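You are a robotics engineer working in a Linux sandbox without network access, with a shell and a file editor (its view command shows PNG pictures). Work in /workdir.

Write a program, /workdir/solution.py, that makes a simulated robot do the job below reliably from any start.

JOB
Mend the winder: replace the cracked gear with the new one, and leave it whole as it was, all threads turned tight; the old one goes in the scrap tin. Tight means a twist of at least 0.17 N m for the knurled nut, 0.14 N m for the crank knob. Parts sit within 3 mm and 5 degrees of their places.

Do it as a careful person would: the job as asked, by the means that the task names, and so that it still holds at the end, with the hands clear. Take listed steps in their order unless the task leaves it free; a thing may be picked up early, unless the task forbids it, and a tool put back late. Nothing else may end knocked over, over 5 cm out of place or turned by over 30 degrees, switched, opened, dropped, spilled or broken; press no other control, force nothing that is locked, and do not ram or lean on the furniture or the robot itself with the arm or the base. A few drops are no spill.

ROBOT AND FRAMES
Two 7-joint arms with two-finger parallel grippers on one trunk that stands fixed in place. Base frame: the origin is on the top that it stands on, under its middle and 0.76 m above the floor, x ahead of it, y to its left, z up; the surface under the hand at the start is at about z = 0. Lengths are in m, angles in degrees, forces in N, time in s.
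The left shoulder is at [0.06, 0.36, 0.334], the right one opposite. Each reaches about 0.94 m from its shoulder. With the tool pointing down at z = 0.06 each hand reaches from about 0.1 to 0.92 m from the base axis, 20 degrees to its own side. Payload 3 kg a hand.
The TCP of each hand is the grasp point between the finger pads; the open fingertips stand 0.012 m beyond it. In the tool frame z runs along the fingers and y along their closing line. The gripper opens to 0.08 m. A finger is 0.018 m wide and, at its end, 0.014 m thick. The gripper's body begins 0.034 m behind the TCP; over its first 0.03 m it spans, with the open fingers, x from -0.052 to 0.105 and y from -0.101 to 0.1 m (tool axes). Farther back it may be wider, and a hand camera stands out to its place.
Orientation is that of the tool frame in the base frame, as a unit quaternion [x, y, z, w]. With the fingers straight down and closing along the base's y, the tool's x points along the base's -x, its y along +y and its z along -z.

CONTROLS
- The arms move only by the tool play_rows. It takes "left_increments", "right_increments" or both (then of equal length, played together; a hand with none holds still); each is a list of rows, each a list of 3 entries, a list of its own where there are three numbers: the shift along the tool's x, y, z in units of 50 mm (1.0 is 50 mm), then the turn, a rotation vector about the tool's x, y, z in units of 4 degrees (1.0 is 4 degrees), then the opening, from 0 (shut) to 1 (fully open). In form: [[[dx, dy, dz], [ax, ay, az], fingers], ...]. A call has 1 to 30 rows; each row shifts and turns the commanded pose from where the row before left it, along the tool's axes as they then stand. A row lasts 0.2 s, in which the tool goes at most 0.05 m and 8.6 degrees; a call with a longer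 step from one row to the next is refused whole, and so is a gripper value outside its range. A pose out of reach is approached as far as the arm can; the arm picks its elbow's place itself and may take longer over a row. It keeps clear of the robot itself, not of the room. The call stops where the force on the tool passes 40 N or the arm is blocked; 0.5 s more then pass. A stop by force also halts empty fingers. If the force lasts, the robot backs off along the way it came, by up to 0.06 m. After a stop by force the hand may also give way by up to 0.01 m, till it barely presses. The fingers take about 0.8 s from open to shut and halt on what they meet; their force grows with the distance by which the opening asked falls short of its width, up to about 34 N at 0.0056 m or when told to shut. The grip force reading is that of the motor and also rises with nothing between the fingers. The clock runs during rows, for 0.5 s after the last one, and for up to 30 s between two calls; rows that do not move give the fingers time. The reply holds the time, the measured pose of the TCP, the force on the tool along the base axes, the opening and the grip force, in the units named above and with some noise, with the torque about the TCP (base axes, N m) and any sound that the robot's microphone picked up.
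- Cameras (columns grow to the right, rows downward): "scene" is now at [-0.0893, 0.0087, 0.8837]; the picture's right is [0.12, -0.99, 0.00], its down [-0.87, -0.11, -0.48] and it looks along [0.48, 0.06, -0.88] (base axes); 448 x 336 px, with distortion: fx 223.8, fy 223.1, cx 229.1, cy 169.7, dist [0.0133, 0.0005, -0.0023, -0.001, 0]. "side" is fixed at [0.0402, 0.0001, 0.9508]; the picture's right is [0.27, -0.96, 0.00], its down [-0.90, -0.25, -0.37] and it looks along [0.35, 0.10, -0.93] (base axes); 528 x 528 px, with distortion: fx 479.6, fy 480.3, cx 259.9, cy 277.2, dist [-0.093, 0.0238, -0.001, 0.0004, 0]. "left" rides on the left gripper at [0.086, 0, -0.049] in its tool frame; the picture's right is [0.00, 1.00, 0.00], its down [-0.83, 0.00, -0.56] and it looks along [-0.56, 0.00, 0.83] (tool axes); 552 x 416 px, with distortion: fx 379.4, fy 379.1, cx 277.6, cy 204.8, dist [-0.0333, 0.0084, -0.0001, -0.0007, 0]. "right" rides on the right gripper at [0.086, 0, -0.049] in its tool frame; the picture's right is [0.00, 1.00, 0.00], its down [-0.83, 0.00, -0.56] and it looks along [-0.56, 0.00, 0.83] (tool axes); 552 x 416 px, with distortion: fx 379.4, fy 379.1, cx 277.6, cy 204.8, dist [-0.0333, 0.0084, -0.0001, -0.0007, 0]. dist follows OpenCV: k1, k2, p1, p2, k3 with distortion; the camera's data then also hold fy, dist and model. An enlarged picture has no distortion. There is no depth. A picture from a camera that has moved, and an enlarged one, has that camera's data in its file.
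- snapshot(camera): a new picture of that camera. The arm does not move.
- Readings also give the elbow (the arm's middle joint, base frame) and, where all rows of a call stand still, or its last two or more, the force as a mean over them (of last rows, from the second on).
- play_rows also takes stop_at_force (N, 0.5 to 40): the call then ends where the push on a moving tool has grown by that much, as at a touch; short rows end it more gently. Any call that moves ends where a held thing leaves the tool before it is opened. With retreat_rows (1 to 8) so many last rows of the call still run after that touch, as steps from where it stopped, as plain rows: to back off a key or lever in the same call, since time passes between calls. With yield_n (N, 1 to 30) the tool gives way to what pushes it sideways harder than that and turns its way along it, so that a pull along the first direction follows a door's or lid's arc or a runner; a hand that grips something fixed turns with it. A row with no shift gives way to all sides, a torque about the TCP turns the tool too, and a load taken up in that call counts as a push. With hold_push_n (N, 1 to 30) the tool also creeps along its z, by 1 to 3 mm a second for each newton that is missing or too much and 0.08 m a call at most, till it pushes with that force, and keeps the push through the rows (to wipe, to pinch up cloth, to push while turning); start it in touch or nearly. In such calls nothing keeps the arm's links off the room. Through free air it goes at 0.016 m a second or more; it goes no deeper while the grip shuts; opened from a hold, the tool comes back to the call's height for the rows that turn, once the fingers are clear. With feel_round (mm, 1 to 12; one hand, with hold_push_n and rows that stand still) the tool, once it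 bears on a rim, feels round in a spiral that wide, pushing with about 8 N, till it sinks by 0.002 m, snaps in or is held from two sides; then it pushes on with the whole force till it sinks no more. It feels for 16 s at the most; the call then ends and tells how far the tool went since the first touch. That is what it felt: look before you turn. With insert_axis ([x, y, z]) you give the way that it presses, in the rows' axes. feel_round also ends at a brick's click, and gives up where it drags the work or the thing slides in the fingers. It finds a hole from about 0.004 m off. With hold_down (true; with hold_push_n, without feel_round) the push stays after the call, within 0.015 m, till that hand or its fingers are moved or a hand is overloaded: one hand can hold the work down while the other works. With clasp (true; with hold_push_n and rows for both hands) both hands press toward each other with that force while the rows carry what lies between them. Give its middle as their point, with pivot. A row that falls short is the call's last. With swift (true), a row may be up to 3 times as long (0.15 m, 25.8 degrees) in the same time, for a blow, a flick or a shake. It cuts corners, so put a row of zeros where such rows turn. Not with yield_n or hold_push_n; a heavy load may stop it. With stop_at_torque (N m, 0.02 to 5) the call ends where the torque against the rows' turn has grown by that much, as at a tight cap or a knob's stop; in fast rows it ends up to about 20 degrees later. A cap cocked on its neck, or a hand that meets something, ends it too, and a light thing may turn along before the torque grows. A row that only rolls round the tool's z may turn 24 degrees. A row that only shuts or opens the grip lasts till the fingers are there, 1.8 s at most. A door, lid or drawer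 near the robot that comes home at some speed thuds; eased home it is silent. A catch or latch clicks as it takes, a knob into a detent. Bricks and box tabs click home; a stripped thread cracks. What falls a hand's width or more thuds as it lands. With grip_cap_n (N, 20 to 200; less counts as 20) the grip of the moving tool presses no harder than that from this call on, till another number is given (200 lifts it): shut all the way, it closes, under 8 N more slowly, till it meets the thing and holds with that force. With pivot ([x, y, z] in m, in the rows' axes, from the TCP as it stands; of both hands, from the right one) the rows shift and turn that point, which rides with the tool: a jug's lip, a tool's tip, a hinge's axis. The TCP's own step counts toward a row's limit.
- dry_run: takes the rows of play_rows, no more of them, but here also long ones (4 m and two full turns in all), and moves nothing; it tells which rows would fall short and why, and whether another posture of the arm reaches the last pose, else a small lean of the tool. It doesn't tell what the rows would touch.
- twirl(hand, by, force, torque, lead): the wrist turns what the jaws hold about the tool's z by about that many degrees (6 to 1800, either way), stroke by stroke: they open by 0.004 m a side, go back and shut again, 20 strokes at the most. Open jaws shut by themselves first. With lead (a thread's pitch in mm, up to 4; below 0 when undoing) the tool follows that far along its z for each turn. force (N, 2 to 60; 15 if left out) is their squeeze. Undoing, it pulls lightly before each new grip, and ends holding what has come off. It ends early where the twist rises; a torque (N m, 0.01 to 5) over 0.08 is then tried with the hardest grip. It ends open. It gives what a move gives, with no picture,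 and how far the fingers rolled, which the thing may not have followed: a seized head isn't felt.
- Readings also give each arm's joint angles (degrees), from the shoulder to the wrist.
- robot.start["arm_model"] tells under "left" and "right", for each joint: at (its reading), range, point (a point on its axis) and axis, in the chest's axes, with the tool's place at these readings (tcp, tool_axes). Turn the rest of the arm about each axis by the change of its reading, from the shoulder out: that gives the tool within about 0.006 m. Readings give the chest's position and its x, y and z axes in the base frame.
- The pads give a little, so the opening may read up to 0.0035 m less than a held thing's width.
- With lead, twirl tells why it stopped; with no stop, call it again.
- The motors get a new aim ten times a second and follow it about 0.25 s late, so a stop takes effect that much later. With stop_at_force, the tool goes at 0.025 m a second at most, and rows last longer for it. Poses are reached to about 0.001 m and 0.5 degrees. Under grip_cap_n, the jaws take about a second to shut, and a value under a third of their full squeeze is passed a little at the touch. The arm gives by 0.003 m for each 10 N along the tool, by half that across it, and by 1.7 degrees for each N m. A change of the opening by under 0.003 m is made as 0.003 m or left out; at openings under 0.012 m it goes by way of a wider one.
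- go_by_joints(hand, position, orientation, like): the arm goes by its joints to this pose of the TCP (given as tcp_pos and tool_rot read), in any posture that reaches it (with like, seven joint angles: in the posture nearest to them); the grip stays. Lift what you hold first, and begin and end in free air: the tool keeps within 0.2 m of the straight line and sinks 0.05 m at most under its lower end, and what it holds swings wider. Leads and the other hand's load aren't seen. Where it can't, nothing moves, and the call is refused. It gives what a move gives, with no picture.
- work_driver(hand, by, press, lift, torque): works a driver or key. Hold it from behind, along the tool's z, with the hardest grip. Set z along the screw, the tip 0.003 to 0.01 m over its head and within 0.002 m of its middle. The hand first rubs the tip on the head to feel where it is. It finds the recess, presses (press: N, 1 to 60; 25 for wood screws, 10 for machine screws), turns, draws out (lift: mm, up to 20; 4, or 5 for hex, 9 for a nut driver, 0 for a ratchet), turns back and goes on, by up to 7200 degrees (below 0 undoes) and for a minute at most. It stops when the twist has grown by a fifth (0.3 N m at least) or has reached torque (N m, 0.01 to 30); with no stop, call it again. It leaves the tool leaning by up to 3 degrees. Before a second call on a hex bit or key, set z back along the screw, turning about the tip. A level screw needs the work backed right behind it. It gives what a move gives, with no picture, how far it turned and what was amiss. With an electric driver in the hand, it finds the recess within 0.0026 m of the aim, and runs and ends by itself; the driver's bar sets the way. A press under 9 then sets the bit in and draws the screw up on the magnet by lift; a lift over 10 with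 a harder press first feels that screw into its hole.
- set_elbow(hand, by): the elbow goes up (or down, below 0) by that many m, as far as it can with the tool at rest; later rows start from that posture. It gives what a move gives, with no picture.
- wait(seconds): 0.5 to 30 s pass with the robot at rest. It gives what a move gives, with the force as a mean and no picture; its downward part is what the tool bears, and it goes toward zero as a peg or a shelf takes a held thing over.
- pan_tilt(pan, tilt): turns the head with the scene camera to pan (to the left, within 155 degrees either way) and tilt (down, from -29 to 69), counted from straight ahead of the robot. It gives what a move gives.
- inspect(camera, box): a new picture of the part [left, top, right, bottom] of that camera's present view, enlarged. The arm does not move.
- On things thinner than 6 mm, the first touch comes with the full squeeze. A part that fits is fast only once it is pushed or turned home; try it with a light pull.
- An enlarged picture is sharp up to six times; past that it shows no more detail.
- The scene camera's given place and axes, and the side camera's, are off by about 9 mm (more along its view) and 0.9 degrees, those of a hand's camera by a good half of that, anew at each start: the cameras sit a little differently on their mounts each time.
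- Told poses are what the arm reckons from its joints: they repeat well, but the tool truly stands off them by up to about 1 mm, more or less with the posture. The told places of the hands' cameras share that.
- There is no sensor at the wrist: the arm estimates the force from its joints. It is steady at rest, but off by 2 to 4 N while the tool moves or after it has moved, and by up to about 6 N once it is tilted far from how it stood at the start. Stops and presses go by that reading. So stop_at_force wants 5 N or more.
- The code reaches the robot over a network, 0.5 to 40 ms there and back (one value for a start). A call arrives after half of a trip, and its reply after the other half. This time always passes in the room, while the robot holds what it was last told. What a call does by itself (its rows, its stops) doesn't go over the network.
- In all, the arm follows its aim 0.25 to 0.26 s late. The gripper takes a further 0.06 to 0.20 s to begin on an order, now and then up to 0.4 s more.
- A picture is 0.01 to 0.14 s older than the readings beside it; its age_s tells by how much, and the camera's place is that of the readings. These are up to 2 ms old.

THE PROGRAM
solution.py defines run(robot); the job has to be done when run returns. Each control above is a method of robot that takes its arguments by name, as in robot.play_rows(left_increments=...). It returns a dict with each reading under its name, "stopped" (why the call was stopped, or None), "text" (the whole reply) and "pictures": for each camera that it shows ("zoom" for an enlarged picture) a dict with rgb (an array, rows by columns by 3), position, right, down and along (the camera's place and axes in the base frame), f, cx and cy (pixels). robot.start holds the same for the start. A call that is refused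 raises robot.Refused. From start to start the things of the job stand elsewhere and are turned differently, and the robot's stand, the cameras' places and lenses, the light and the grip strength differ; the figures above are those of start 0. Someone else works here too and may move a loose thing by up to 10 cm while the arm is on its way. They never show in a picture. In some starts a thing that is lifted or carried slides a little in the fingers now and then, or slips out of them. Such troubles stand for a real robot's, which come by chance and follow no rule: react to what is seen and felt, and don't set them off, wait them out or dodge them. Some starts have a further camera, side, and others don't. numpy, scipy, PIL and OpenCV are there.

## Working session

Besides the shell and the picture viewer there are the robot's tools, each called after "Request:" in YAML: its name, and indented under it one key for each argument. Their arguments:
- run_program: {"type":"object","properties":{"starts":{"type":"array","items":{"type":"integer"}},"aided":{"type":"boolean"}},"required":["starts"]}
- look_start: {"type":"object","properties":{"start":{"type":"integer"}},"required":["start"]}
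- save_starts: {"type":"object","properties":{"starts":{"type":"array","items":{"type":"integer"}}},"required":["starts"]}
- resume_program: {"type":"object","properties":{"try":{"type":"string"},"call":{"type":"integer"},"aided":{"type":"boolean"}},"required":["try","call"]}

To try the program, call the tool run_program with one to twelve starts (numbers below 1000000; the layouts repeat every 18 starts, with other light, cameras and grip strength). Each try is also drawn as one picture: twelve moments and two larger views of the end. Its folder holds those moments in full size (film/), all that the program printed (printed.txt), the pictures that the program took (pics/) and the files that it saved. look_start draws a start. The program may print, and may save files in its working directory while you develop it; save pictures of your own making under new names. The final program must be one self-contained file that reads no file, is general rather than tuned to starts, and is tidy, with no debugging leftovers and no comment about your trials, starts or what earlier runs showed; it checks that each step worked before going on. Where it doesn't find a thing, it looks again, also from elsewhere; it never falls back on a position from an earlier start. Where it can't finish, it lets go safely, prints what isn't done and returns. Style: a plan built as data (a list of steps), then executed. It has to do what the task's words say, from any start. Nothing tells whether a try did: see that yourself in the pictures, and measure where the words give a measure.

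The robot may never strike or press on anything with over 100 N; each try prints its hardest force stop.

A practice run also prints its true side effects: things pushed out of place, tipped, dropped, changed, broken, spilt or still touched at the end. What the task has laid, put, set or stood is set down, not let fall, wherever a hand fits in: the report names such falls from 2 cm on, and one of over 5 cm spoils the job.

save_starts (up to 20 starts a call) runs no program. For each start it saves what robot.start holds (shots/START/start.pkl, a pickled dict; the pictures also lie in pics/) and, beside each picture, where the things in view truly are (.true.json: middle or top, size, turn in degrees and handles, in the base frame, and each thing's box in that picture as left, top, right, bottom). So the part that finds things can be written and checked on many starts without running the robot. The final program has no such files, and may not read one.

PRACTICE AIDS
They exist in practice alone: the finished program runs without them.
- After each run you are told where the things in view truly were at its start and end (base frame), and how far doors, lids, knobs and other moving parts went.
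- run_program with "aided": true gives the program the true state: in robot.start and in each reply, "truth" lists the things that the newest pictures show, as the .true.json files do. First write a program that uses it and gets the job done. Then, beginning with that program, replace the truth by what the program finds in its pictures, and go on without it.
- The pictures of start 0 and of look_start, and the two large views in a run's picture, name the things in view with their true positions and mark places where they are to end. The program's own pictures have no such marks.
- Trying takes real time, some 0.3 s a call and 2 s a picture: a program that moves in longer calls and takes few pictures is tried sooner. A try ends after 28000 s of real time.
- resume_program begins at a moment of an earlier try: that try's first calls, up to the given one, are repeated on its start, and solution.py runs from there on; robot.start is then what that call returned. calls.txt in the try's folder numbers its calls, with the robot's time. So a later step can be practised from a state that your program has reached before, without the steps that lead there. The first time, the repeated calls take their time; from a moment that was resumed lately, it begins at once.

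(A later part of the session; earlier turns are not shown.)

```bash
cd /workdir && cat src/50_bench.py src/60_hand.py
```

```text
# ---------------------------------------------------------------- what is known of the bench

MAT_THICKNESS = 0.008


class Bench:
    """The things of the job with their poses as last seen, and the mat that they stand on."""

    def __init__(self):
        self.things = things_of_the_job()
        self.base = self.things["base"]
        self.mat = self.mat_half = None

    @property
    def floor(self):
        return self.base.pose[2, 3]

    def mounted(self):
        return [thing for thing in self.things.values() if thing.mounted]

    def scene(self, *without):
        return [(thing.shape, thing.pose) for thing in self.things.values()
                if thing.pose is not None and thing not in without]

    def relief(self, margin, floor=0.0, without=()):
        """The relief of all known things, and of what stands behind the mat."""
        backdrop = BACKDROP, self.mat @ frame(x=self.mat_half[0])
        return Relief([*self.scene(*without), backdrop], self.floor + floor, margin)

    def assembly(self, origin, things=None):
        """The winder as one shape, in the frame of origin."""
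        return [Placed(thing.shape, inverse(origin) @ thing.pose) for thing in things or self.mounted()]

    def set_winder(self, pose):
        for thing in self.mounted():
            thing.pose = pose @ frame(0, *np.array(thing.seat) * MM)

    def shift_winder(self, change):
        for thing in self.mounted():
            thing.pose = change @ thing.pose

    def seat_of(self, part):
        bearer = self.things[part.bearer]
        return bearer.pose @ frame(0, *(np.array(part.seat) - bearer.seat) * MM, part.turn)

    def on_mat(self, points, border=0.0):
        return (np.abs(moved(inverse(self.mat), points)[..., :2]) < self.mat_half - border).all()


# ---------------------------------------------------------------- seeing and handling

HOVER = 0.06        # the hand looks at a part from this far above its grasp
SLACK = 0.012       # and comes at it this much wider than the part
BORNE_OUT = 0.55    # the share of a shape's edges that has to show for the thing to count as seen


class Hand:
    """The right hand with its camera, and the part that it holds."""

    def __init__(self, robot, bench):
        self.robot, self.bench, self.arm = robot, bench, Arm(robot, "right")
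        self.camera = View(robot.start["pictures"]["right"], self.arm.tool)
        self.mount = np.zeros(6)
        self.held = self.in_hand = self.as_seen = None

    # seeing

    def photograph(self, points=None, margin=0.0):
        """A picture of all that the camera sees, or enlarged on some points and a margin round them."""
        tool, size = self.arm.tool, np.array(self.camera.rgb.shape[1::-1])
        middle, half = size / 2, size / 2
        if points is not None:
            camera = tool @ inverse(self.camera.tool) @ self.camera.mounted(self.mount)
            corners = (points[::5, None] + lattice([-margin, margin], [-margin, margin], [0])).reshape(-1, 3)
            pixels = np.clip(self.camera.pixels(corners, camera), 0, size)
            half = size * np.clip((np.ptp(pixels, axis=0) / size).max(), 1 / 6, 1) / 2
            middle = np.clip((pixels.min(0) + pixels.max(0)) / 2, half, size - half)
        box = [int(each) for each in np.r_[middle - half, middle + half]]
        picture = self.robot.inspect(camera="right", box=box)["pictures"]["zoom"]
        return View(picture, tool, self.mount, [(fingers(self.arm.reading("opening") + MM), tool)])

    def examine(self, thing, reach=0.006):
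        """Measure a thing's pose afresh, and the winder's if it sits on that; tells whether it is there."""
        bench = self.bench
        view = self.photograph(moved(thing.pose, cloud(thing.shape)), max(0.012, 0.03 - radius_of(thing.shape)))
        own = view.clutter
        if thing.mounted:
            view.clutter, whole = own + bench.scene(*bench.mounted()), bench.assembly(thing.pose)
            pose, support = refine([view], whole, capture(view, whole, thing.pose, reach),
                                   np.array([0.02, 0.02, 0.0001, 0.02, 0.02, 0.5]))
            if support < BORNE_OUT * 0.8:
                return False
            bench.shift_winder(pose @ inverse(thing.pose))
            reach = 0.002
        view.clutter = own + bench.scene(thing)
        if thing.mounted and thing.thread:
            pose = capture(view, thing.shape, bench.seat_of(thing) @ frame(z=0.005), 0.006, ways=[UP])
            pose, support = refine([view], thing.shape, pose, freedom_of(thing.shape, 0.00003, 0.01))
        else:
            turns = turns_within(thing.shape, min(thing.period / 2, 0.3 / radius_of(thing.shape)), 1.5 * MM)
            pose = capture(view, thing.shape, thing.pose, reach, turns)
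            pose, support = refine([view], thing.shape, pose, freedom_of(thing.shape, lean=thing.wobble))
        if support >= BORNE_OUT:
            thing.pose = pose if thing.wobble > 1 else frame(*place_of(pose), yaw_of(pose))
        return support >= BORNE_OUT

    def look_closely(self, thing):
        """Examine a loose thing from the first place above it that the arm reaches."""
        top = moved(thing.pose, cloud(thing.shape))[:, 2].max()
        for yaw, tilt in ((0, 0), (90, 0), (50, 15), (90, 20), (130, 15), (180, 0), (0, 20)):
            stance = np.r_[thing.pose[:2, 3], top + HOVER, yaw, tilt]
            if self.route(stance):
                self.travel(stance)
                return self.examine(thing, 0.012)
        return False

    def search(self, thing):
        """Look all over the mat and round it for a loose thing."""
        bench = self.bench
        last = -bench.mat_half[1] if thing.pose is None else moved(inverse(bench.mat), place_of(thing.pose))[1]
        area = bench.mat @ frame(x=-0.05), bench.mat_half + [0.05, 0.1]
        thing.pose = None
        for yaw, ahead in ((90, 0.05), (0, 0.0), (180, 0.0)):
            for along in sorted(np.linspace(-0.7, 0.7, 4) * bench.mat_half[1], key=lambda each: abs(each - last)):
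                stance = np.r_[moved(bench.mat, (0.02, along - ahead, 0.23)), yaw + yaw_of(bench.mat), 20]
                if not self.route(stance):
                    continue
                self.travel(stance, 0.08)
                for pose, support in scan(self.photograph(), thing, area, bench.scene())[:2]:
                    thing.pose = pose
                    if support > BORNE_OUT * 0.8 and self.look_closely(thing):
                        return
                    thing.pose = None
        raise Trouble(f"the {thing.name} is nowhere to be seen")

    # moving

    def body(self, opening):
        """Points on the hand and on what it holds, in the tool's frame."""
        points = cloud(HAND + fingers(opening))
        return np.vstack([points, moved(self.in_hand, cloud(self.held.shape))]) if self.held else points

    def route(self, goal, *then):
        """The corners of a low, clear way to a stance, or to as near above it as is safe.

        None if the arm cannot follow it, and go on from there to the further stances.
        """
        relief, start = self.bench.relief(0.012, 0.03, [self.held]), self.arm.stance
        body = self.body(self.held.hold.width * MM if self.held else 0.08)

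        def lifted(corners):
            path = [corners[0], *(each for leg in zip(corners, corners[1:]) for each in between(*leg, 0.01, 6))]
            height = max(relief.depth(moved(tool_at(at_height(each, 0)), body)) for each in path)
            return [at_height(corner, max(corner[2], height)) for corner in corners]

        detour = (start + goal) / 2 + [0.1, 0, 0, 0, 0]
        ways = [[start, goal], [start, np.r_[start[:3], goal[3:]], goal], [start, np.r_[goal[:3], start[3:]], goal]]
        ways = sorted(map(lifted, ways), key=lambda way: way[0][2] + way[-1][2] + 0.01 * len(way))
        for way in [*ways, lifted([start, detour, goal])]:
            if self.arm.reaches(*way, *lifted([goal]), *then):
                return way + lifted([goal])
        return None

    def travel(self, goal, opening=None):
        corners = self.route(goal)
        if corners is None:
            raise Trouble("the arm finds no way")
        first, *others = corners
        self.arm.move(first)
        self.arm.opening = opening or self.arm.opening
        for corner in others:
            self.arm.move(corner)
        self.arm.rest().play()

    def descend(self, stance, slow, force, beyond=0.0):
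        """Go straight down to a stance or beyond, creeping from slow above it; tells how far above a touch came."""
        arm = self.arm
        arm.move(at_height(stance, arm.stance[2]))
        arm.move(at_height(stance, min(arm.stance[2], stance[2] + slow)), GENTLE).move(raised(stance, -beyond), CREEP)
        arm.play(stop_at_force=force)
        return arm.height - stance[2]

    # taking

    def stance_round(self, part):
        """The stance in which to take a part: the best one that is clear of other things and in reach."""
        hold, point = part.hold, moved(part.pose, (0, 0, part.hold.height * MM))
        if part.mounted:
            return np.r_[point, hold.yaw + yaw_of(part.pose if hold.keyed else self.bench.base.pose), hold.tilt]
        first = hold.yaw + yaw_of(part.pose) if hold.keyed else part.spot[2] + yaw_of(self.bench.base.pose)
        turns = (0, 180) if hold.keyed else (0, -30, 30, -60, 60, -90, 90, -120, 120, -150, 150, 180)
        relief, body = self.bench.relief(0.003, without=[part]), self.body(hold.width * MM + SLACK)
        for tilt in (hold.tilt, hold.tilt + 12, hold.tilt + 20):
            for yaw in wrist_yaw(first + np.array(turns)):
                stance = np.r_[point, yaw, tilt]
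                if (YAWS[0] <= yaw <= YAWS[1] and relief.depth(moved(tool_at(stance), body)) < 0
                        and self.route(raised(stance, HOVER), stance)):
                    return stance
        raise Trouble(f"the hand cannot get at the {part.name}")

    def approach(self, part):
        """Look at a part and bring the open fingers round it."""
        for _ in range(3):
            if part.pose is None:
                self.search(part)
            stance = self.stance_round(part)
            self.travel(raised(stance, HOVER), part.hold.width * MM + SLACK)
            if self.examine(part):
                nearer = self.stance_round(part)
                if np.abs(nearer - stance)[3:].max() < 5:
                    break
            elif part.mounted:
                raise Trouble(f"the {part.name} is not to be seen on the winder")
            else:
                self.search(part)
        else:
            raise Trouble(f"the {part.name} does not stay where it was seen")
        if self.descend(nearer, 0.004, 8) > 0.0015:
            raise Trouble(f"the fingers met something on their way to the {part.name}")
        return nearer

    def pinches(self, part):
        return abs(self.arm.reading("opening") - part.hold.width * MM) < 0.002

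    def gauge(self, part, guess):
        """The pose of a part between the fingers, in the tool's frame."""
        pose = self.arm.tool @ guess
        view = self.photograph(moved(pose, cloud(part.shape)), 0.006)
        pose = capture(view, part.shape, pose, 0.005, ways=view.tool[:3, [0, 2]].T)
        pose, support = refine([view], part.shape, pose, freedom_of(part.shape, upright=0.003, lean=3))
        return inverse(view.tool) @ pose, support

    def take_hold(self, part):
        """Note how a part sits in the shut fingers."""
        if not self.pinches(part):
            raise Trouble(f"the fingers did not shut on the {part.name}")
        in_hand = inverse(self.arm.tool) @ part.pose
        in_hand[1, 3] = 0
        self.as_seen = self.gauge(part, in_hand)[0]
        self.held, self.in_hand = part, in_hand @ frame(yaw=yaw_of(inverse(in_hand) @ self.as_seen))

    def slide(self):
        """Look how the held part sits by now; returns how far (m) and by what angle it has slid."""
        part = self.held
        if not self.pinches(part):
            raise Trouble(f"the {part.name} has slipped")
        seen, support = self.gauge(part, self.as_seen)
        shift, turn = map(np.linalg.norm, change_between(self.as_seen, seen))
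        if shift > 0.0008 or turn > 1.5:
            self.in_hand, self.as_seen = self.in_hand @ inverse(self.as_seen) @ seen, seen
        return shift, turn

    def lift(self, part):
        """Draw the held part straight up, clear of what it sat on."""
        clear = raised(self.arm.stance, part.entry * MM + 0.003 if part.mounted else 0.01)
        if self.arm.move(clear, GENTLE).play(stop_at_force=15):
            raise Trouble(f"the {part.name} did not come up freely")
        part.mounted = False

    def pick(self, part):
        self.approach(part)
        self.arm.grip(0).play(free=False, grip_cap_n=FULL_GRIP)
        self.take_hold(part)

    # putting down

    def stance_for(self, goal):
        return stance_of(goal @ inverse(self.in_hand))

    def facing(self, goal, yaw, period):
        """The goal, turned by whole periods so that the hand's yaw comes nearest to the one given."""
        return goal @ frame(yaw=period * round(wrapped(yaw - self.stance_for(goal)[3]) / period))

    def lower(self, goal, slow, play=0.0015):
        """Let the held part down on a goal until it bears; tells how far above that is."""
        for force in (6, 9):
            gap = self.descend(self.stance_for(goal), slow, force, 0.004)
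            if not self.pinches(self.held):
                raise Trouble(f"the {self.held.name} has slipped")
            if gap < play:
                break
            self.arm.move(raised(self.arm.stance, 0.002)).play()
        return gap

    def let_go(self, pose):
        part, self.held = self.held, None
        part.pose = pose
        self.arm.grip(part.hold.width * MM + SLACK).move(raised(self.arm.stance, HOVER)).rest().play()

    def free_spot(self, part):
        """The pose on the mat, nearest to the part's spot, that has room for it and for the hand."""
        bench, (across, along, yaw) = self.bench, part.spot
        relief, body = bench.relief(0.004, -0.002, [part]), self.body(part.hold.width * MM + SLACK)
        shifts = lattice(np.arange(-30, 31), np.arange(-60, 61)) * 0.008
        for shift in shifts[np.argsort(np.linalg.norm(shifts, axis=1), kind="stable")]:
            goal = bench.base.pose @ frame(*shift + np.array([across, along]) * MM)
            if not bench.on_mat(moved(goal, (0, 0, 0)), 0.025):
                continue
            goal = self.facing(goal, yaw + yaw_of(bench.base.pose), 1)
            stance = self.stance_for(goal)
            again = np.r_[stance[:4], part.hold.tilt]
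            if (relief.depth(moved(tool_at(stance), body)) < 0
                    and self.route(stance, stance, again, raised(again, HOVER))):
                return goal
        raise Trouble(f"there is no room for the {part.name}")

    def set_down(self, goal):
        """Carry the held part to a pose on the mat or in the tin, and leave it there."""
        part = self.held
        self.travel(self.stance_for(goal))
        self.slide()
        if self.lower(goal, 0.005, 0.003) > 0.003:
            raise Trouble(f"something lies where the {part.name} should go")
        part.mounted = False
        self.let_go(goal)
        if not self.examine(part):
            self.search(part)

    def park(self):
        self.set_down(self.free_spot(self.held))
```

```bash
cd /workdir && cat src/70_steps.py; cat dev/lg.sh; ls dev runs; nproc; free -g
```

```text
# ---------------------------------------------------------------- the steps

PITCH = 0.001
LEFT_HAND_AWAY = np.array([0.33, 0.60, 0.39, 0, 0])
# The calibration's stances, in the winder's frame: far ones first, then near the right nut.
FAR_LOOKS = [(0, -0.10, 0.25, 0, 0), (0, -0.12, 0.25, 90, 0), (0, -0.10, 0.25, 180, 0)]
NEAR_LOOKS = [(0, -0.132, 0.12, 200, 0), (0, -0.132, 0.12, 140, 0), (0, -0.165, 0.13, 90, 22), (0, -0.132, 0.12, 70, 0),
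              (0, -0.132, 0.12, 0, 0), (-0.035, -0.132, 0.12, 0, -18)]


def clear_left_hand(hand):
    arm = Arm(hand.robot, "left")
    arm.move(at_height(arm.stance, LEFT_HAND_AWAY[2])).move(LEFT_HAND_AWAY).play()


def scene_views(robot):
    yield View(robot.start["pictures"]["scene"])
    for pan in (0, 20, -20):
        robot.pan_tilt(pan=pan, tilt=60)
        yield View(robot.snapshot(camera="scene")["pictures"]["scene"])


def find_winder(hand):
    """Find the mat, and the winder on it, roughly with the head's camera."""
    bench, steps = hand.bench, np.linspace(-0.035, 0.035, 25)
    for view in scene_views(hand.robot):
        found = find_mat(view)
        if found:
            mat, bench.mat_half, island = found
            bench.set_winder(frame(z=MAT_THICKNESS) @ island)
            pose, merit = rank(view, view.edge_maps(1.0), bench.assembly(bench.base.pose), bench.base.pose,
                               lattice(steps, steps, [0]), lattice([0, 180], [-4, -2, 0, 2, 4]).sum(1))
            if merit > 0.3:
                bench.set_winder(pose)
                bench.mat = frame(z=MAT_THICKNESS) @ mat
                return
    raise Trouble("the winder is nowhere to be seen")


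def calibrate_camera(hand):
    """Calibrate the hand camera's mount, and place the winder exactly, from views all round it."""
    bench = hand.bench
    marks = [bench.things[name] for name in ("plate", "right nut", "left nut")]
    views = []
    for looks, margin, reach in ((FAR_LOOKS, 0.3, 0.02), (NEAR_LOOKS, 0.02, 0.006)):
        for *point, yaw, tilt in looks:
            stance = np.r_[moved(bench.base.pose, point), yaw + yaw_of(bench.base.pose), tilt]
            if not hand.route(stance):
                continue
            hand.travel(stance)
            views.append(hand.photograph(moved(marks[1].pose, cloud(NUT)), margin))
            if len(views) == 1:
                place_winder(bench, capture(views[0], bench.assembly(bench.base.pose), bench.base.pose, 0.045,
                                            np.arange(-5, 5.1)))
        for view in views:
            view.clutter[1:] = bench.scene(*marks)
        hand.mount, pose, support = calibrate(views, bench.assembly(bench.base.pose, marks), bench.base.pose, reach)
        place_winder(bench, pose)
    if len(views) < 6 or support < BORNE_OUT:
        raise Trouble("the camera could not be calibrated")


def place_winder(bench, pose):
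    """Take a better pose of the winder, and with it of the mat that was seen round it."""
    bench.mat = frame(*place_of(pose) - place_of(bench.base.pose)) @ bench.mat
    bench.set_winder(frame(*place_of(pose), yaw_of(pose)))


def find(hand, thing):
    hand.search(thing)


def room_to_turn(hand, part, stance):
    """The yaws between which the hand can turn a threaded part."""
    low, high = np.clip(np.array(part.thread.room) + yaw_of(hand.bench.base.pose), *YAWS)
    while high - low > 50:
        if not hand.arm.reaches(at_yaw(stance, low)):
            low += 15
        elif not hand.arm.reaches(at_yaw(stance, high)):
            high -= 15
        else:
            return low, high
    raise Trouble(f"the wrist has no room to turn the {part.name}")


def unscrew(hand, part):
    """Turn a part up its thread, stroke by stroke, until it follows a light pull; it ends in the fingers."""
    arm, stance = hand.arm, hand.approach(part)
    seat = hand.bench.seat_of(part)[2, 3] + part.hold.height * MM
    low, high = room_to_turn(hand, part, stance)
    while stance[2] < seat + part.entry * MM:
        arm.move(at_yaw(stance, low), turn=SPIN).grip(0)
        stance = raised(stance, PITCH * (high - low) / 360)
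        arm.move(at_yaw(stance, high), turn=SPIN).play(free=False, grip_cap_n=FULL_GRIP)
        if not hand.pinches(part):
            raise Trouble(f"the fingers have lost the {part.name}")
        if stance[2] > seat + 5 * PITCH:
            before = arm.height
            arm.move(raised(arm.stance, 0.0035)).rest().play(free=False)
            if arm.height - before > 0.0026:
                part.pose = frame(*stance_of(arm.tool)[:3] - UP * part.hold.height * MM)
                hand.take_hold(part)
                return
            arm.move(at_yaw(stance, high))
        arm.grip(part.hold.width * MM + 0.01)
    raise Trouble(f"the {part.name} does not come off its thread")


def remove(hand, part):
    """Take a part off the winder; it ends in the fingers."""
    if part.thread:
        unscrew(hand, part)
    else:
        hand.pick(part)
        part.turn = yaw_of(inverse(hand.bench.things[part.bearer].pose) @ part.pose)
    hand.lift(part)
    if part.thread:
        hand.arm.move(at_yaw(hand.arm.stance, part.hold.yaw + yaw_of(hand.bench.base.pose)), turn=SPIN).play()


def take_off(hand, part):
    if part.mounted:
        remove(hand, part)
        hand.park()
    elif part.pose is None:
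        hand.search(part)


def lies_in(thing, tin):
    return (thing.pose is not None and tin.pose is not None
            and np.abs((inverse(tin.pose) @ thing.pose)[:2, 3]).max() < 0.025)


def scrap(hand, gear, tin):
    if not lies_in(gear, tin):
        if not (tin.pose is not None and hand.look_closely(tin)):
            hand.search(tin)
        if gear.mounted:
            remove(hand, gear)
            hand.bench.things["new gear"].turn = gear.turn
        else:
            hand.pick(gear)
        hand.set_down(hand.facing(tin.pose @ frame(z=0.004), 90, 1))
    if not lies_in(gear, tin):
        raise Trouble("the cracked gear is not in the tin")


def is_seated(bench, part):
    shift, turn = change_between(bench.seat_of(part), part.pose)
    return part.mounted and np.linalg.norm(shift) < 0.0018 and abs(wrapped(turn[2], part.period)) < 4


def put_on(hand, part):
    """Set a part on its bearer; a threaded one is turned until its thread takes."""
    bench, arm = hand.bench, hand.arm
    if part.mounted:
        return
    bearer, yaw = bench.things[part.bearer], part.hold.yaw + yaw_of(bench.base.pose)
    hand.travel(np.r_[moved(bench.seat_of(part), (0, 0, part.hold.height * MM + HOVER)), yaw, part.hold.tilt], 0.08)
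    if not hand.examine(bearer):
        raise Trouble(f"the {bearer.name} is not to be seen")
    hand.pick(part)
    hand.lift(part)
    if abs(arm.stance[4] - part.hold.tilt) > 3:
        hand.park()
        hand.pick(part)
    goal = hand.facing(bench.seat_of(part), yaw, part.period)
    hand.travel(hand.stance_for(goal))
    shift, turn = hand.slide()
    if shift > 0.002 or turn > 3:
        raise Trouble(f"the {part.name} has slid in the fingers")
    if part.thread:
        low, high = room_to_turn(hand, part, arm.stance)
        hand.descend(raised(hand.stance_for(goal), part.entry * MM + 0.004), 0, 8)
        goal = hand.facing(goal, high, 1)
        arm.move(at_height(hand.stance_for(goal), arm.stance[2]), turn=SPIN).play()
        gap = hand.lower(goal, part.entry * MM + 0.002, part.entry * MM - 0.001)
        if gap > part.entry * MM - 0.001:
            raise Trouble(f"the {part.name} has missed its thread")
        arm.move(raised(at_yaw(arm.stance, low), -0.001 - PITCH * (high - low) / 360), turn=SPIN).play(free=False)
        arm.grip(part.hold.width * MM + 0.01).move(at_yaw(arm.stance, yaw), turn=SPIN)
    elif hand.lower(goal, part.entry * MM + 0.002) > 0.0015:
        raise Trouble(f"the {part.name} does not go down on the {bearer.name}")
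    part.mounted = True
    hand.let_go(goal)
    if not (hand.examine(part) and (part.thread or is_seated(bench, part))):
        raise Trouble(f"the {part.name} is not seen in its place")


def felt_twist(hand, part, start, end, squeeze):
    """One stroke from start to end; returns the twist that the part resists with, as it goes when let go."""
    arm = hand.arm
    arm.move(start, turn=SPIN).grip(0).move(end, turn=SPIN).rest(3).play(free=False, grip_cap_n=squeeze)
    held = arm.reading("moment")[2]
    arm.grip(part.hold.width * MM + 0.01).rest(3).play(free=False)
    return held - arm.reading("moment")[2]


def screw_home(hand, part):
    """Run a part down its thread with a light grip, then tighten it in short strokes, measuring the twist."""
    arm, stance = hand.arm, hand.approach(part)
    seat = hand.bench.seat_of(part)[2, 3] + part.hold.height * MM
    low, high = room_to_turn(hand, part, stance)

    def run_down(stance, press):
        lower = at_height(stance, max(stance[2] - PITCH * (high - low) / 360, seat))
        arm.move(at_yaw(stance, high), turn=SPIN).grip(0).move(raised(at_yaw(lower, low), -press), turn=SPIN)
        arm.grip(part.hold.width * MM + 0.01).play(free=False, grip_cap_n=LIGHT_GRIP)
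        return lower

    while stance[2] > seat:
        stance = run_down(stance, 0.0007 if stance[2] > seat + 0.002 else 0)
    stance = at_height(stance, seat)
    for count in range(20):
        start = low + 10 + count * 7 % 40
        twist = felt_twist(hand, part, at_yaw(stance, start), at_yaw(stance, start - 6), FULL_GRIP)
        if twist > part.thread.twist + 0.06:
            break
        if twist < 0.08:
            run_down(stance, 0)
    else:
        raise Trouble(f"the {part.name} does not come tight")
    back = at_yaw(stance, part.hold.yaw + yaw_of(hand.bench.base.pose))
    arm.move(back, turn=SPIN).play()
    arm.move(raised(back, HOVER)).rest().play()
    if not (hand.examine(part) and is_seated(hand.bench, part)):
        raise Trouble(f"the {part.name} is tight, but not down on its seat")
    print(f"the {part.name} holds a twist of {twist:.2f} N m")


def withdraw(hand):
    hand.travel(at_height(hand.arm.stance, 0.26), 0.08)


PLAN = [
    (find_winder,),
    (clear_left_hand,),
    (calibrate_camera,),
    (find, "tin"),
    (find, "new gear"),
    (take_off, "cone"),
    (take_off, "knob"),
    (take_off, "crank"),
    (take_off, "right nut"),
    (take_off, "left nut"),
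    (take_off, "plate"),
    (scrap, "cracked gear", "tin"),
    (put_on, "new gear"),
    (put_on, "plate"),
    (put_on, "left nut"),
    (screw_home, "left nut"),
    (put_on, "right nut"),
    (screw_home, "right nut"),
    (put_on, "crank"),
    (put_on, "knob"),
    (screw_home, "knob"),
    (put_on, "cone"),
    (withdraw,),
]
ATTEMPTS = 3


def describe(step):
    return " ".join([step[0].__name__.replace("_", " "), *step[1:2]])


def recover(hand):
    """After a trouble: leave the hand empty and clear of the work."""
    arm, part = hand.arm, hand.held
    arm.rows = []
    if part and not hand.pinches(part):
        part.mounted, part.pose, hand.held = False, arm.tool @ hand.in_hand, None
    if hand.held:
        hand.lift(part)
        hand.park()
    else:
        arm.grip(arm.reading("opening") + 0.008).move(raised(arm.stance, HOVER), GENTLE).play(stop_at_force=15)


def attempt(hand, step):
    """Carry out a step, recovering from its troubles; tells whether it got done."""
    for count in range(ATTEMPTS):
        try:
            if count:
                recover(hand)
            step[0](hand, *[hand.bench.things[name] for name in step[1:]])
            return True
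        except (Trouble, hand.robot.Refused) as trouble:
            print(f"{describe(step)}: {trouble}")
    return False


def run(robot):
    hand = Hand(robot, Bench())
    for number, step in enumerate(PLAN):
        if not attempt(hand, step):
            print("not done:", ", ".join(map(describe, PLAN[number:])))
            return
    print("the winder is mended")
#!/bin/bash
# lg.sh run from-pattern [to-pattern] : compact log
sed -n "/$2/,/${3:-NEVERMATCH}/p" /workdir/runs/$1/log.txt | grep -v " dry: " | grep -v "TXT \['stopped in row [0-9]* (right hand): the force on the tool changed" | sed -E "s/^\[ *[0-9]+ +([0-9]+) (c[0-9]+)\] */\1 \2 /; s/\{'stop_at_force': ([0-9]+)\}/sf\1/; s/\{'grip_cap_n': ([0-9]+)\}/cap\1/; s/ +/ /g; s/\[ /[/g; s/ \]/]/g; s/ [0-9.]+s$//; s/ l0\.0//g" | cut -c1-${W:-200}
dev:
build.sh
dims.py
e1.py
e10.py
e11.py
e12.py
e2.py
e3.py
e4.py
e5.py
e6.py
e7.py
e8.py
e9.py
fk.py
geo.py
hooks.py
lg.sh
lib0.py
lib1.py
mont.py
mount0.npy
mount8.npy
src_v0
t1.py
t2.py
t3.py
t4.py
t5.py
t6.py
t7.py
vis.py
x1.py

runs:
002_start0
003_start0
004_start0
005_start0
006_start0
007_start0
007_start8
008_start0
009_start0
010_start0
011_start0
012_start0
012_start11
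012_start5
013_start7
014_start7
016_start0
016_start7
017_start0
017_start11
017_start5
017_start8
018_start5
019_start0
019_start11
019_start14
019_start5
019_start7
019_start8
020_start7
2
               total        used        free      shared  buff/cache   available
Mem:               3           0           3           0           0           3
Swap:              0           0           0
```

View /workdir/start0/pics/000_side.png

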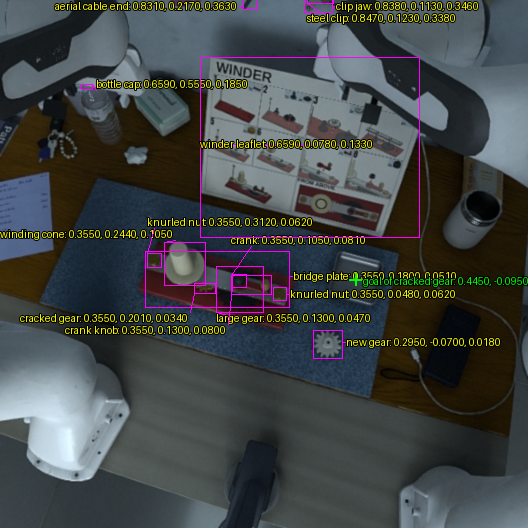

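```bash
cd /workdir && ls runs/019_start5 | head -150 | tr '\n' ' '; ls shots | tr '\n' ' '; cat dev/vis.py; cat dev/fk.py
```

```text
001_cal.jpg 001_cal.pkl 002_cal.jpg 002_cal.pkl 003_cal.jpg 003_cal.pkl 004_cal.jpg 004_cal.pkl 005_cal.jpg 005_cal.pkl 006_cal.jpg 006_cal.pkl 007_cal.jpg 007_cal.pkl 008_cal.jpg 008_cal.pkl 009_cal.jpg 009_cal.pkl 010_scan_tin.jpg 010_scan_tin.pkl 011_tin.jpg 011_tin.pkl 012_scan_new_gear.jpg 012_scan_new_gear.pkl 013_new_gear.jpg 013_new_gear.pkl 014_cone.jpg 014_cone.pkl 015_hand_cone.jpg 015_hand_cone.pkl 016_hand_cone.jpg 016_hand_cone.pkl 017_cone.jpg 017_cone.pkl 018_knob.jpg 018_knob.pkl 019_hand_knob.jpg 019_hand_knob.pkl 020_hand_knob.jpg 020_hand_knob.pkl 021_knob.jpg 021_knob.pkl 022_crank.jpg 022_crank.pkl 023_hand_crank.jpg 023_hand_crank.pkl 024_hand_crank.jpg 024_hand_crank.pkl 025_crank.jpg 025_crank.pkl 026_right_nut.jpg 026_right_nut.pkl 027_hand_right_nut.jpg 027_hand_right_nut.pkl 028_hand_right_nut.jpg 028_hand_right_nut.pkl 029_right_nut.jpg 029_right_nut.pkl 030_left_nut.jpg 030_left_nut.pkl 031_hand_left_nut.jpg 031_hand_left_nut.pkl 032_hand_left_nut.jpg 032_hand_left_nut.pkl 033_left_nut.jpg 033_left_nut.pkl 034_plate.jpg 034_plate.pkl 035_hand_plate.jpg 035_hand_plate.pkl 036_hand_plate.jpg 036_hand_plate.pkl 037_plate.jpg 037_plate.pkl 038_tin.jpg 038_tin.pkl 039_cracked_gear.jpg 039_cracked_gear.pkl 040_hand_cracked_gear.jpg 040_hand_cracked_gear.pkl 041_hand_cracked_gear.jpg 041_hand_cracked_gear.pkl 042_cracked_gear.jpg 042_cracked_gear.pkl 043_idler_pin.jpg 043_idler_pin.pkl 044_new_gear.jpg 044_new_gear.pkl 045_hand_new_gear.jpg 045_hand_new_gear.pkl 046_hand_new_gear.jpg 046_hand_new_gear.pkl 047_new_gear.jpg 047_new_gear.pkl 048_base.jpg 048_base.pkl 049_plate.jpg 049_plate.pkl 050_hand_plate.jpg 050_hand_plate.pkl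 051_hand_plate.jpg 051_hand_plate.pkl 052_plate.jpg 052_plate.pkl 053_left_stud.jpg 053_left_stud.pkl 054_left_nut.jpg 054_left_nut.pkl 055_hand_left_nut.jpg 055_hand_left_nut.pkl 056_hand_left_nut.jpg 056_hand_left_nut.pkl 057_left_nut.jpg 057_left_nut.pkl 058_left_nut.jpg 058_left_nut.pkl 059_left_nut.jpg 059_left_nut.pkl 060_right_stud.jpg 060_right_stud.pkl 061_right_nut.jpg 061_right_nut.pkl 062_hand_right_nut.jpg 062_hand_right_nut.pkl 063_hand_right_nut.jpg 063_hand_right_nut.pkl 064_right_nut.jpg 064_right_nut.pkl 065_right_nut.jpg 065_right_nut.pkl 066_right_nut.jpg 066_right_nut.pkl 067_large_gear.jpg 067_large_gear.pkl 068_crank.jpg 068_crank.pkl 069_hand_crank.jpg 069_hand_crank.pkl 070_hand_crank.jpg 070_hand_crank.pkl 071_crank.jpg 071_crank.pkl 072_crank_pin.jpg 072_crank_pin.pkl 073_knob.jpg 073_knob.pkl 074_hand_knob.jpg 074_hand_knob.pkl 075_hand_knob.jpg 075_hand_knob.pkl 0 1 10 11 12 13 14 15 16 17 18 19 2 20 21 22 23 24 25 26 27 28 29 3 30 31 32 33 34 35 4 5 6 7 8 9 import sys,glob,pickle,time,os
exec(''.join(open(f).read() for f in sorted(glob.glob('/workdir/src/[123]*.py'))))
def load(f,mount=np.zeros(6)):
    f=f.replace('.png',''); p=pickle.load(open(f+'.pkl','rb')); p['rgb']=cv2.imread(f+'.png')[:,:,::-1]
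    T=np.eye(4); T[:3,:3]=Rotation.from_quat(p['rot']).as_matrix(); T[:3,3]=p['tcp']
    v=View(p,T,mount); v.name=f; v.truth=p.get('truth'); v.opening=p['opening']; return v
def draw(v,items,k=2,gamma=0.7):
    im=cv2.resize((255*(v.rgb[:,:,::-1]/255)**gamma).astype(np.uint8),None,fx=k,fy=k,interpolation=cv2.INTER_CUBIC)
    for j,(shape,pose) in enumerate(items):
        pts,ways=v.edges(shape,pose,3000)
        for p in v.pixels(moved(pose,pts)):
            q=(p+0.5)*k-0.5; cv2.circle(im,(int(round(q[0]*8)),int(round(q[1]*8))),11,[(0,255,0),(0,255,255),(255,0,255),(255,255,0)][j%4],-1,cv2.LINE_AA,3)
    cv2.putText(im,getattr(v,'name','')[-28:],(3,16),0,0.6,(0,255,255),1)
    return im
def sheet(ims,out,cols=2,w=None):
    if w: ims=[cv2.resize(i,(w,int(w*416/552)),interpolation=cv2.INTER_AREA) for i in ims]
    h,w=min(i.shape[0] for i in ims),min(i.shape[1] for i in ims); ims=[i[:h,:w] for i in ims]
    while len(ims)%cols: ims.append(np.zeros_like(ims[0]))
    cv2.imwrite(out,np.vstack([np.hstack(ims[r:r+cols]) for r in range(0,len(ims),cols)]))
def show(T): return 'xyz %s yaw %.2f lean %.2f'%(np.round(T[:3,3]*1000,2),yaw_of(T),lean_of(T))
np.set_printoptions(suppress=True,linewidth=160)
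import pickle,numpy as np
from scipy.spatial.transform import Rotation as R
from scipy.optimize import least_squares
np.set_printoptions(suppress=True,precision=3,linewidth=200)
d=pickle.load(open('/workdir/shots/0/start.pkl','rb'))
def fk(side,q):
    m=d['arm_model'][side]; T=np.eye(4); pts=[]
    for k in range(7):
        pts.append((T@np.r_[m['point'][k],1])[:3]+[0,0,.334])
        S=np.eye(4); S[:3,:3]=R.from_rotvec(np.array(m['axis'][k])*(q[k]-m['at'][k]),degrees=True).as_matrix(); p=np.array(m['point'][k]); S[:3,3]=p-S[:3,:3]@p; T=T@S
    A=np.eye(4); A[:3,:3]=np.array(m['tool_axes']).T; A[:3,3]=m['tcp']; A=T@A; A[2,3]+=.334
    return A,np.array(pts)
def ik(side,pos,yaw,j1,q0):
    goal=R.from_euler('z',yaw,degrees=True)*R.from_euler('y',180,degrees=True)
    def e(q):
        A,_=fk(side,q); return np.r_[(A[:3,3]-pos)*1000,(R.from_matrix(A[:3,:3]).inv()*goal).as_rotvec(degrees=True)*5,q[0]-j1]
    r=least_squares(e,q0); return r.x,np.abs(r.fun).max()
if __name__=='__main__':
  for pos in ([.33,.60,.39],[.30,.70,.42],[.40,.62,.45]):
    for j1 in (-42,-20,0,25,45):
        q,e=ik('left',np.array(pos),0,j1,np.array([j1,-25,-60,130,-20,70,-30.])); print(pos,j1,q.round(0),'%.1f'%e,'elbow',fk('left',q)[1][3])
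```

```bash
cd /workdir && W=190 dev/lg.sh 019_start7 "STEP 4" "STEP 5" | head -30; echo ......; W=190 dev/lg.sh 019_start7 "STEP 9" | head -60; cat dev/x1.py; cat runs/020_start7/log.txt | cut -c1-220 | head -40
```

```text
53 c45 === STEP 4 find new gear
58 c48 play 16 at [342.8 -163.9 237.8 90. 20.] e [0.1 -0.2 -0.2 0. 0.] F [-0.1 1.2 -1.2] Mz 0.18 op 0.0801 0.0
58 c49 012_scan_new_gear [('[168.4 -123.6 8.1] y-6.5', 0.9), ('[197.1 -127.3 8.] y8.8', 0.53), ('[183.2 -148. 8.] y4.8', 0.51), ('[183.2 -148. 8.] y4.8', 0.51), ('[126. -140.6 8.] y-13.1', 0
68 c52 play 16 at [168.1 -123.5 88.4 0.2 0.] e [-0.3 0.1 -0.2 0.2 0.] F [4.1 1.1 -0.4] Mz 0.05 op 0.0801 0.1
68 c53 013_new_gear OK sup [0.96] [168.2 -123.7 8.1] y-6.3 d [-0.2 -0.1 0.] y0.1 base d [0. 0. 0.] y-0.0 TRUE [0.168, -0.124, 0.018] y7.0 t0 [0.008, 0.029]
68 c53 === STEP 5 take off cone
......
287 c150 === STEP 9 take off left nut
293 c152 play 19 at [306. 263.1 123.7 14.9 -11.7] e [0.5 0.2 -0.4 -0.2 0.3] F [1. 0.1 -1.2] Mz 0.21 op 0.0356 0.0
293 c153 030_left_nut OK sup [0.92, 0.99] [306.4 262.8 56.1] y-0.4 d [0.9 -0.1 0.2] y-0.5 base d [-0.1 -0. 0.2] y-0.5 TRUE [0.305, 0.262, 0.062] y-90.0 t0 [0.056, 0.068]
298 c154 play 16 sf8 at [306.3 262.7 63.9 14.9 -11.8] e [-0.1 -0.2 -0.4 0.3 0.2] F [1.5 1. -0.6] Mz 0.05 op 0.0356 0.0
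300 c158 play 8 cap200 at [305.7 263.7 64.3 69.7 -12.] e [-0.7 0.8 -0.3 0. -0.] F [0.9 4.3 -0.6] Mz -0.04 op 0.0238 45.4
302 c159 TXT ['right hand out of reach, approached as far as the arm can: row 5 (row 5: the arm would meet the other arm; sho']
302 c159 play 12 cap200 at [306.9 262.9 64.4 4.8 -11.8] e [0.6 0.1 -0.4 -64.8 0.2] F [-0.1 1. -1.3] Mz -0.11 op 0.0339 0.1
302 c159 PRINT take off left nut: the arm fell short
306 c160 play 13 sf15 at [306.6 262.1 124.3 4.8 -11.8] e [-0.3 -0.8 -0.1 0. 0.] F [1.1 1.7 -2.9] Mz 0.06 op 0.0417 0.1
307 c162 play 5 at [306.1 262.9 124.3 14.4 -12.2] e [-0.3 0.1 -0.1 -0.3 -0.2] F [1.4 2.1 -1.9] Mz -0.01 op 0.0358 0.1
307 c163 031_left_nut OK sup [0.85, 0.99] [306.6 263.1 56.2] y-1.0 d [0.2 0.2 0.1] y-0.7 base d [-1.4 0.2 0.] y-0.7 TRUE [0.305, 0.262, 0.062] y4.0 t0 [0.056, 0.068]
312 c164 play 16 sf8 at [306.4 263.4 65. 14. -12.1] e [-0.1 0.3 0.5 -0. -0.1] F [0.8 1.2 -0.2] Mz 0.09 op 0.0358 0.0
314 c169 play 7 cap200 at [306. 264.1 64.7 69.2 -12.] e [-0.5 1. 0. 0.2 0.] F [1. 5.7 -1.1] Mz -0.03 op 0.0235 44.7
316 c170 TXT ['right hand out of reach, approached as far as the arm can: row 4 (row 4: the arm would meet the other arm; sho']
316 c170 play 10 cap200 at [306. 263.2 65.2 17.8 -12.2] e [-0.5 0.2 0.3 -51.2 -0.2] F [0.9 1.5 -1.4] Mz 0.03 op 0.0333 0.1
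316 c170 PRINT take off left nut: the arm fell short
319 c171 play 13 sf15 at [306.8 263.2 124.6 17.7 -11.8] e [0.7 -0.1 -0.5 -0.1 0.4] F [1. 2.2 -1.2] Mz 0.02 op 0.0414 0.1
320 c173 play 4 at [306.7 263.4 124.2 13.9 -11.9] e [0.1 0.3 -0.3 -0.1 0.1] F [2. 0.7 -2.4] Mz 0.0 op 0.0353 0.1
320 c174 032_left_nut OK sup [0.8, 0.97] [306.4 262.9 56.3] y-1.6 d [-0.1 -0.2 0.1] y-0.5 base d [-1.4 -0.2 0.1] y-0.5 TRUE [0.305, 0.262, 0.062] y84.0 t0 [0.056, 0.068]
325 c175 play 16 sf8 at [306.8 262.9 64.6 13.4 -11.9] e [0.4 0. 0. -0. 0.1] F [1.4 0.5 0.6] Mz 0.21 op 0.0353 0.0
328 c178 play 9 cap200 at [305.7 263.7 64.3 69. -12.] e [-0.7 0.8 -0.6 0.5 -0.] F [0.9 4.9 -1.5] Mz -0.1 op 0.0241 44.9
330 c179 TXT ['right hand out of reach, approached as far as the arm can: row 5 (row 5: the arm would meet the other arm; sho']
330 c179 play 12 cap200 at [306.7 263. 64.9 3.5 -11.9] e [0.3 0.1 -0.3 -65. 0.1] F [0.9 1.3 -1.2] Mz 0.0 op 0.0339 0.1
330 c179 PRINT take off left nut: the arm fell short
330 c179 PRINT not done: take off left nut, take off plate, scrap cracked gear, put on new gear, put on plate, put on left nut, screw home left nut, put on right nut, screw home right nut, p
def test(hand, part):
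    arm=hand.arm
    def jj(): _log('joints R',arm.reading('joint angles'),'L',np.array(arm.reply['left_joint angles']),arm.reply['right_elbow'])
    def rng(tag):
        out=[]
        for du,dv in ((0,0),(0,0.05),(-0.02,0.05),(-0.05,0)):
            s=stance+[du,dv,0,0,0]; ok=[y for y in range(-60,31,10) if 'every row' in hand.robot.r.dry_run(right_increments=[arm.row(*change_between(a,b)) for a,b in zip([arm.aim,tool_at(s)],[tool_at(s),tool_at(at_yaw(s,y))])])['text']]
            out.append(ok[:1])
        _log('RANGE',tag,out); jj()
    jj()
    stance=np.r_[moved(part.pose,(0,0,0.0082)),15,-12]
    hand.travel(raised(stance,0.06),0.036)
    rng('as is')
    for like in ([0,-28,-30,126,-14,80,-25],[25,-40,-47,124,-28,86,-12],[45,-57,-54,122,-43,98,2]):
        arm.reply=hand.robot.go_by_joints(hand='left',position=[0.4,0.62,0.45],orientation=[0,1,0,0],like=like)
        rng(str(like))
    arm.reply=hand.robot.go_by_joints(hand='left',position=[0.4,0.62,0.45],orientation=[0,1,0,0],like=[25,-40,-47,124,-28,86,-12])
    for by in (0.05,-0.03):
        arm.reply=hand.robot.set_elbow(hand='right',by=by); rng('elbow %s'%by)
    arm.reply=hand.robot.go_by_joints(hand='right',position=arm.reading('tcp_pos').tolist(),orientation=arm.reading('tool_rot').tolist(),like=[65,35,0,100,0,50,50]); rng('right reset')
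PLAN[9]=(test,'left nut')
[ 489    0 c150] === STEP 9 test left nut
[ 489    0 c150] joints R [-67.2 -49.3 111.  135.1  68.8  49.   -6.3] L [-17.2 -38.5 -20.1 142.7 -12.6  74.4 -29.7] [0.0311, -0.0922, 0.5181]
[ 494  293 c152]   play 19  at [305.3 262.4 124.5  14.8 -11.7] e [-0.2 -0.5  0.4 -0.2  0.3] F [ 1.4 -0.2 -1.4] Mz 0.07 op 0.0356 0.1
[ 497  293 c152] RANGE as is [[-50], [10], [], [0]]
[ 497  293 c152] joints R [-90.  -34.5 158.5 105.8   3.7  35.2  54.9] L [-17.2 -38.5 -20.1 142.7 -12.6  74.4 -29.7] [0.0899, -0.1179, 0.551]
[ 501  294 c153] RANGE [0, -28, -30, 126, -14, 80, -25] [[-60], [-50], [0], [0]]
[ 501  294 c153] joints R [-90.  -34.5 158.5 105.8   3.7  35.2  54.9] L [ -0.5 -28.2 -30.  125.4 -13.7  79.9 -24.9] [0.0899, -0.1179, 0.551]
[ 505  296 c154] RANGE [25, -40, -47, 124, -28, 86, -12] [[-60], [-60], [-50], [0]]
[ 505  296 c154] joints R [-90.  -34.5 158.5 105.8   3.7  35.2  54.9] L [ 22.8 -38.1 -45.8 124.4 -26.2  84.7 -13.5] [0.0899, -0.1179, 0.551]
[ 509  297 c155] RANGE [45, -57, -54, 122, -43, 98, 2] [[-60], [-50], [-30], [0]]
[ 509  297 c155] joints R [-90.  -34.5 158.5 105.8   3.7  35.2  54.9] L [ 42.2 -54.3 -53.3 122.6 -40.9  95.3  -0.5] [0.0899, -0.1179, 0.551]
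[ 511  300 c157]   TXT ['right hand out of reach, approached as far as the arm can: row 1']
[ 513  300 c157] RANGE elbow 0.05 [[-60], [-60], [-50], [0]]
[ 513  300 c157] joints R [-90.  -34.5 158.5 105.8   3.7  35.2  54.9] L [ 22.9 -38.1 -45.9 124.4 -26.3  84.9 -13.6] [0.0899, -0.1179, 0.551]
[ 517  301 c158] RANGE elbow -0.03 [[-60], [-60], [-50], [0]]
[ 517  301 c158] joints R [-70.  -42.9 136.2 104.5  29.2  39.1  39.1] L [ 22.9 -38.1 -45.9 124.3 -26.3  84.9 -13.6] [0.0248, -0.097, 0.525]
[ 524  306 c159] RANGE right reset [[-60], [-60], [-50], [0]]
[ 524  306 c159] joints R [ 77.9  32.6  -8.7 105.8  -7.9  35.3  62.2] L [ 22.9 -38.1 -45.9 124.3 -26.3  84.9 -13.6] [0.122, -0.129, 0.556]
```

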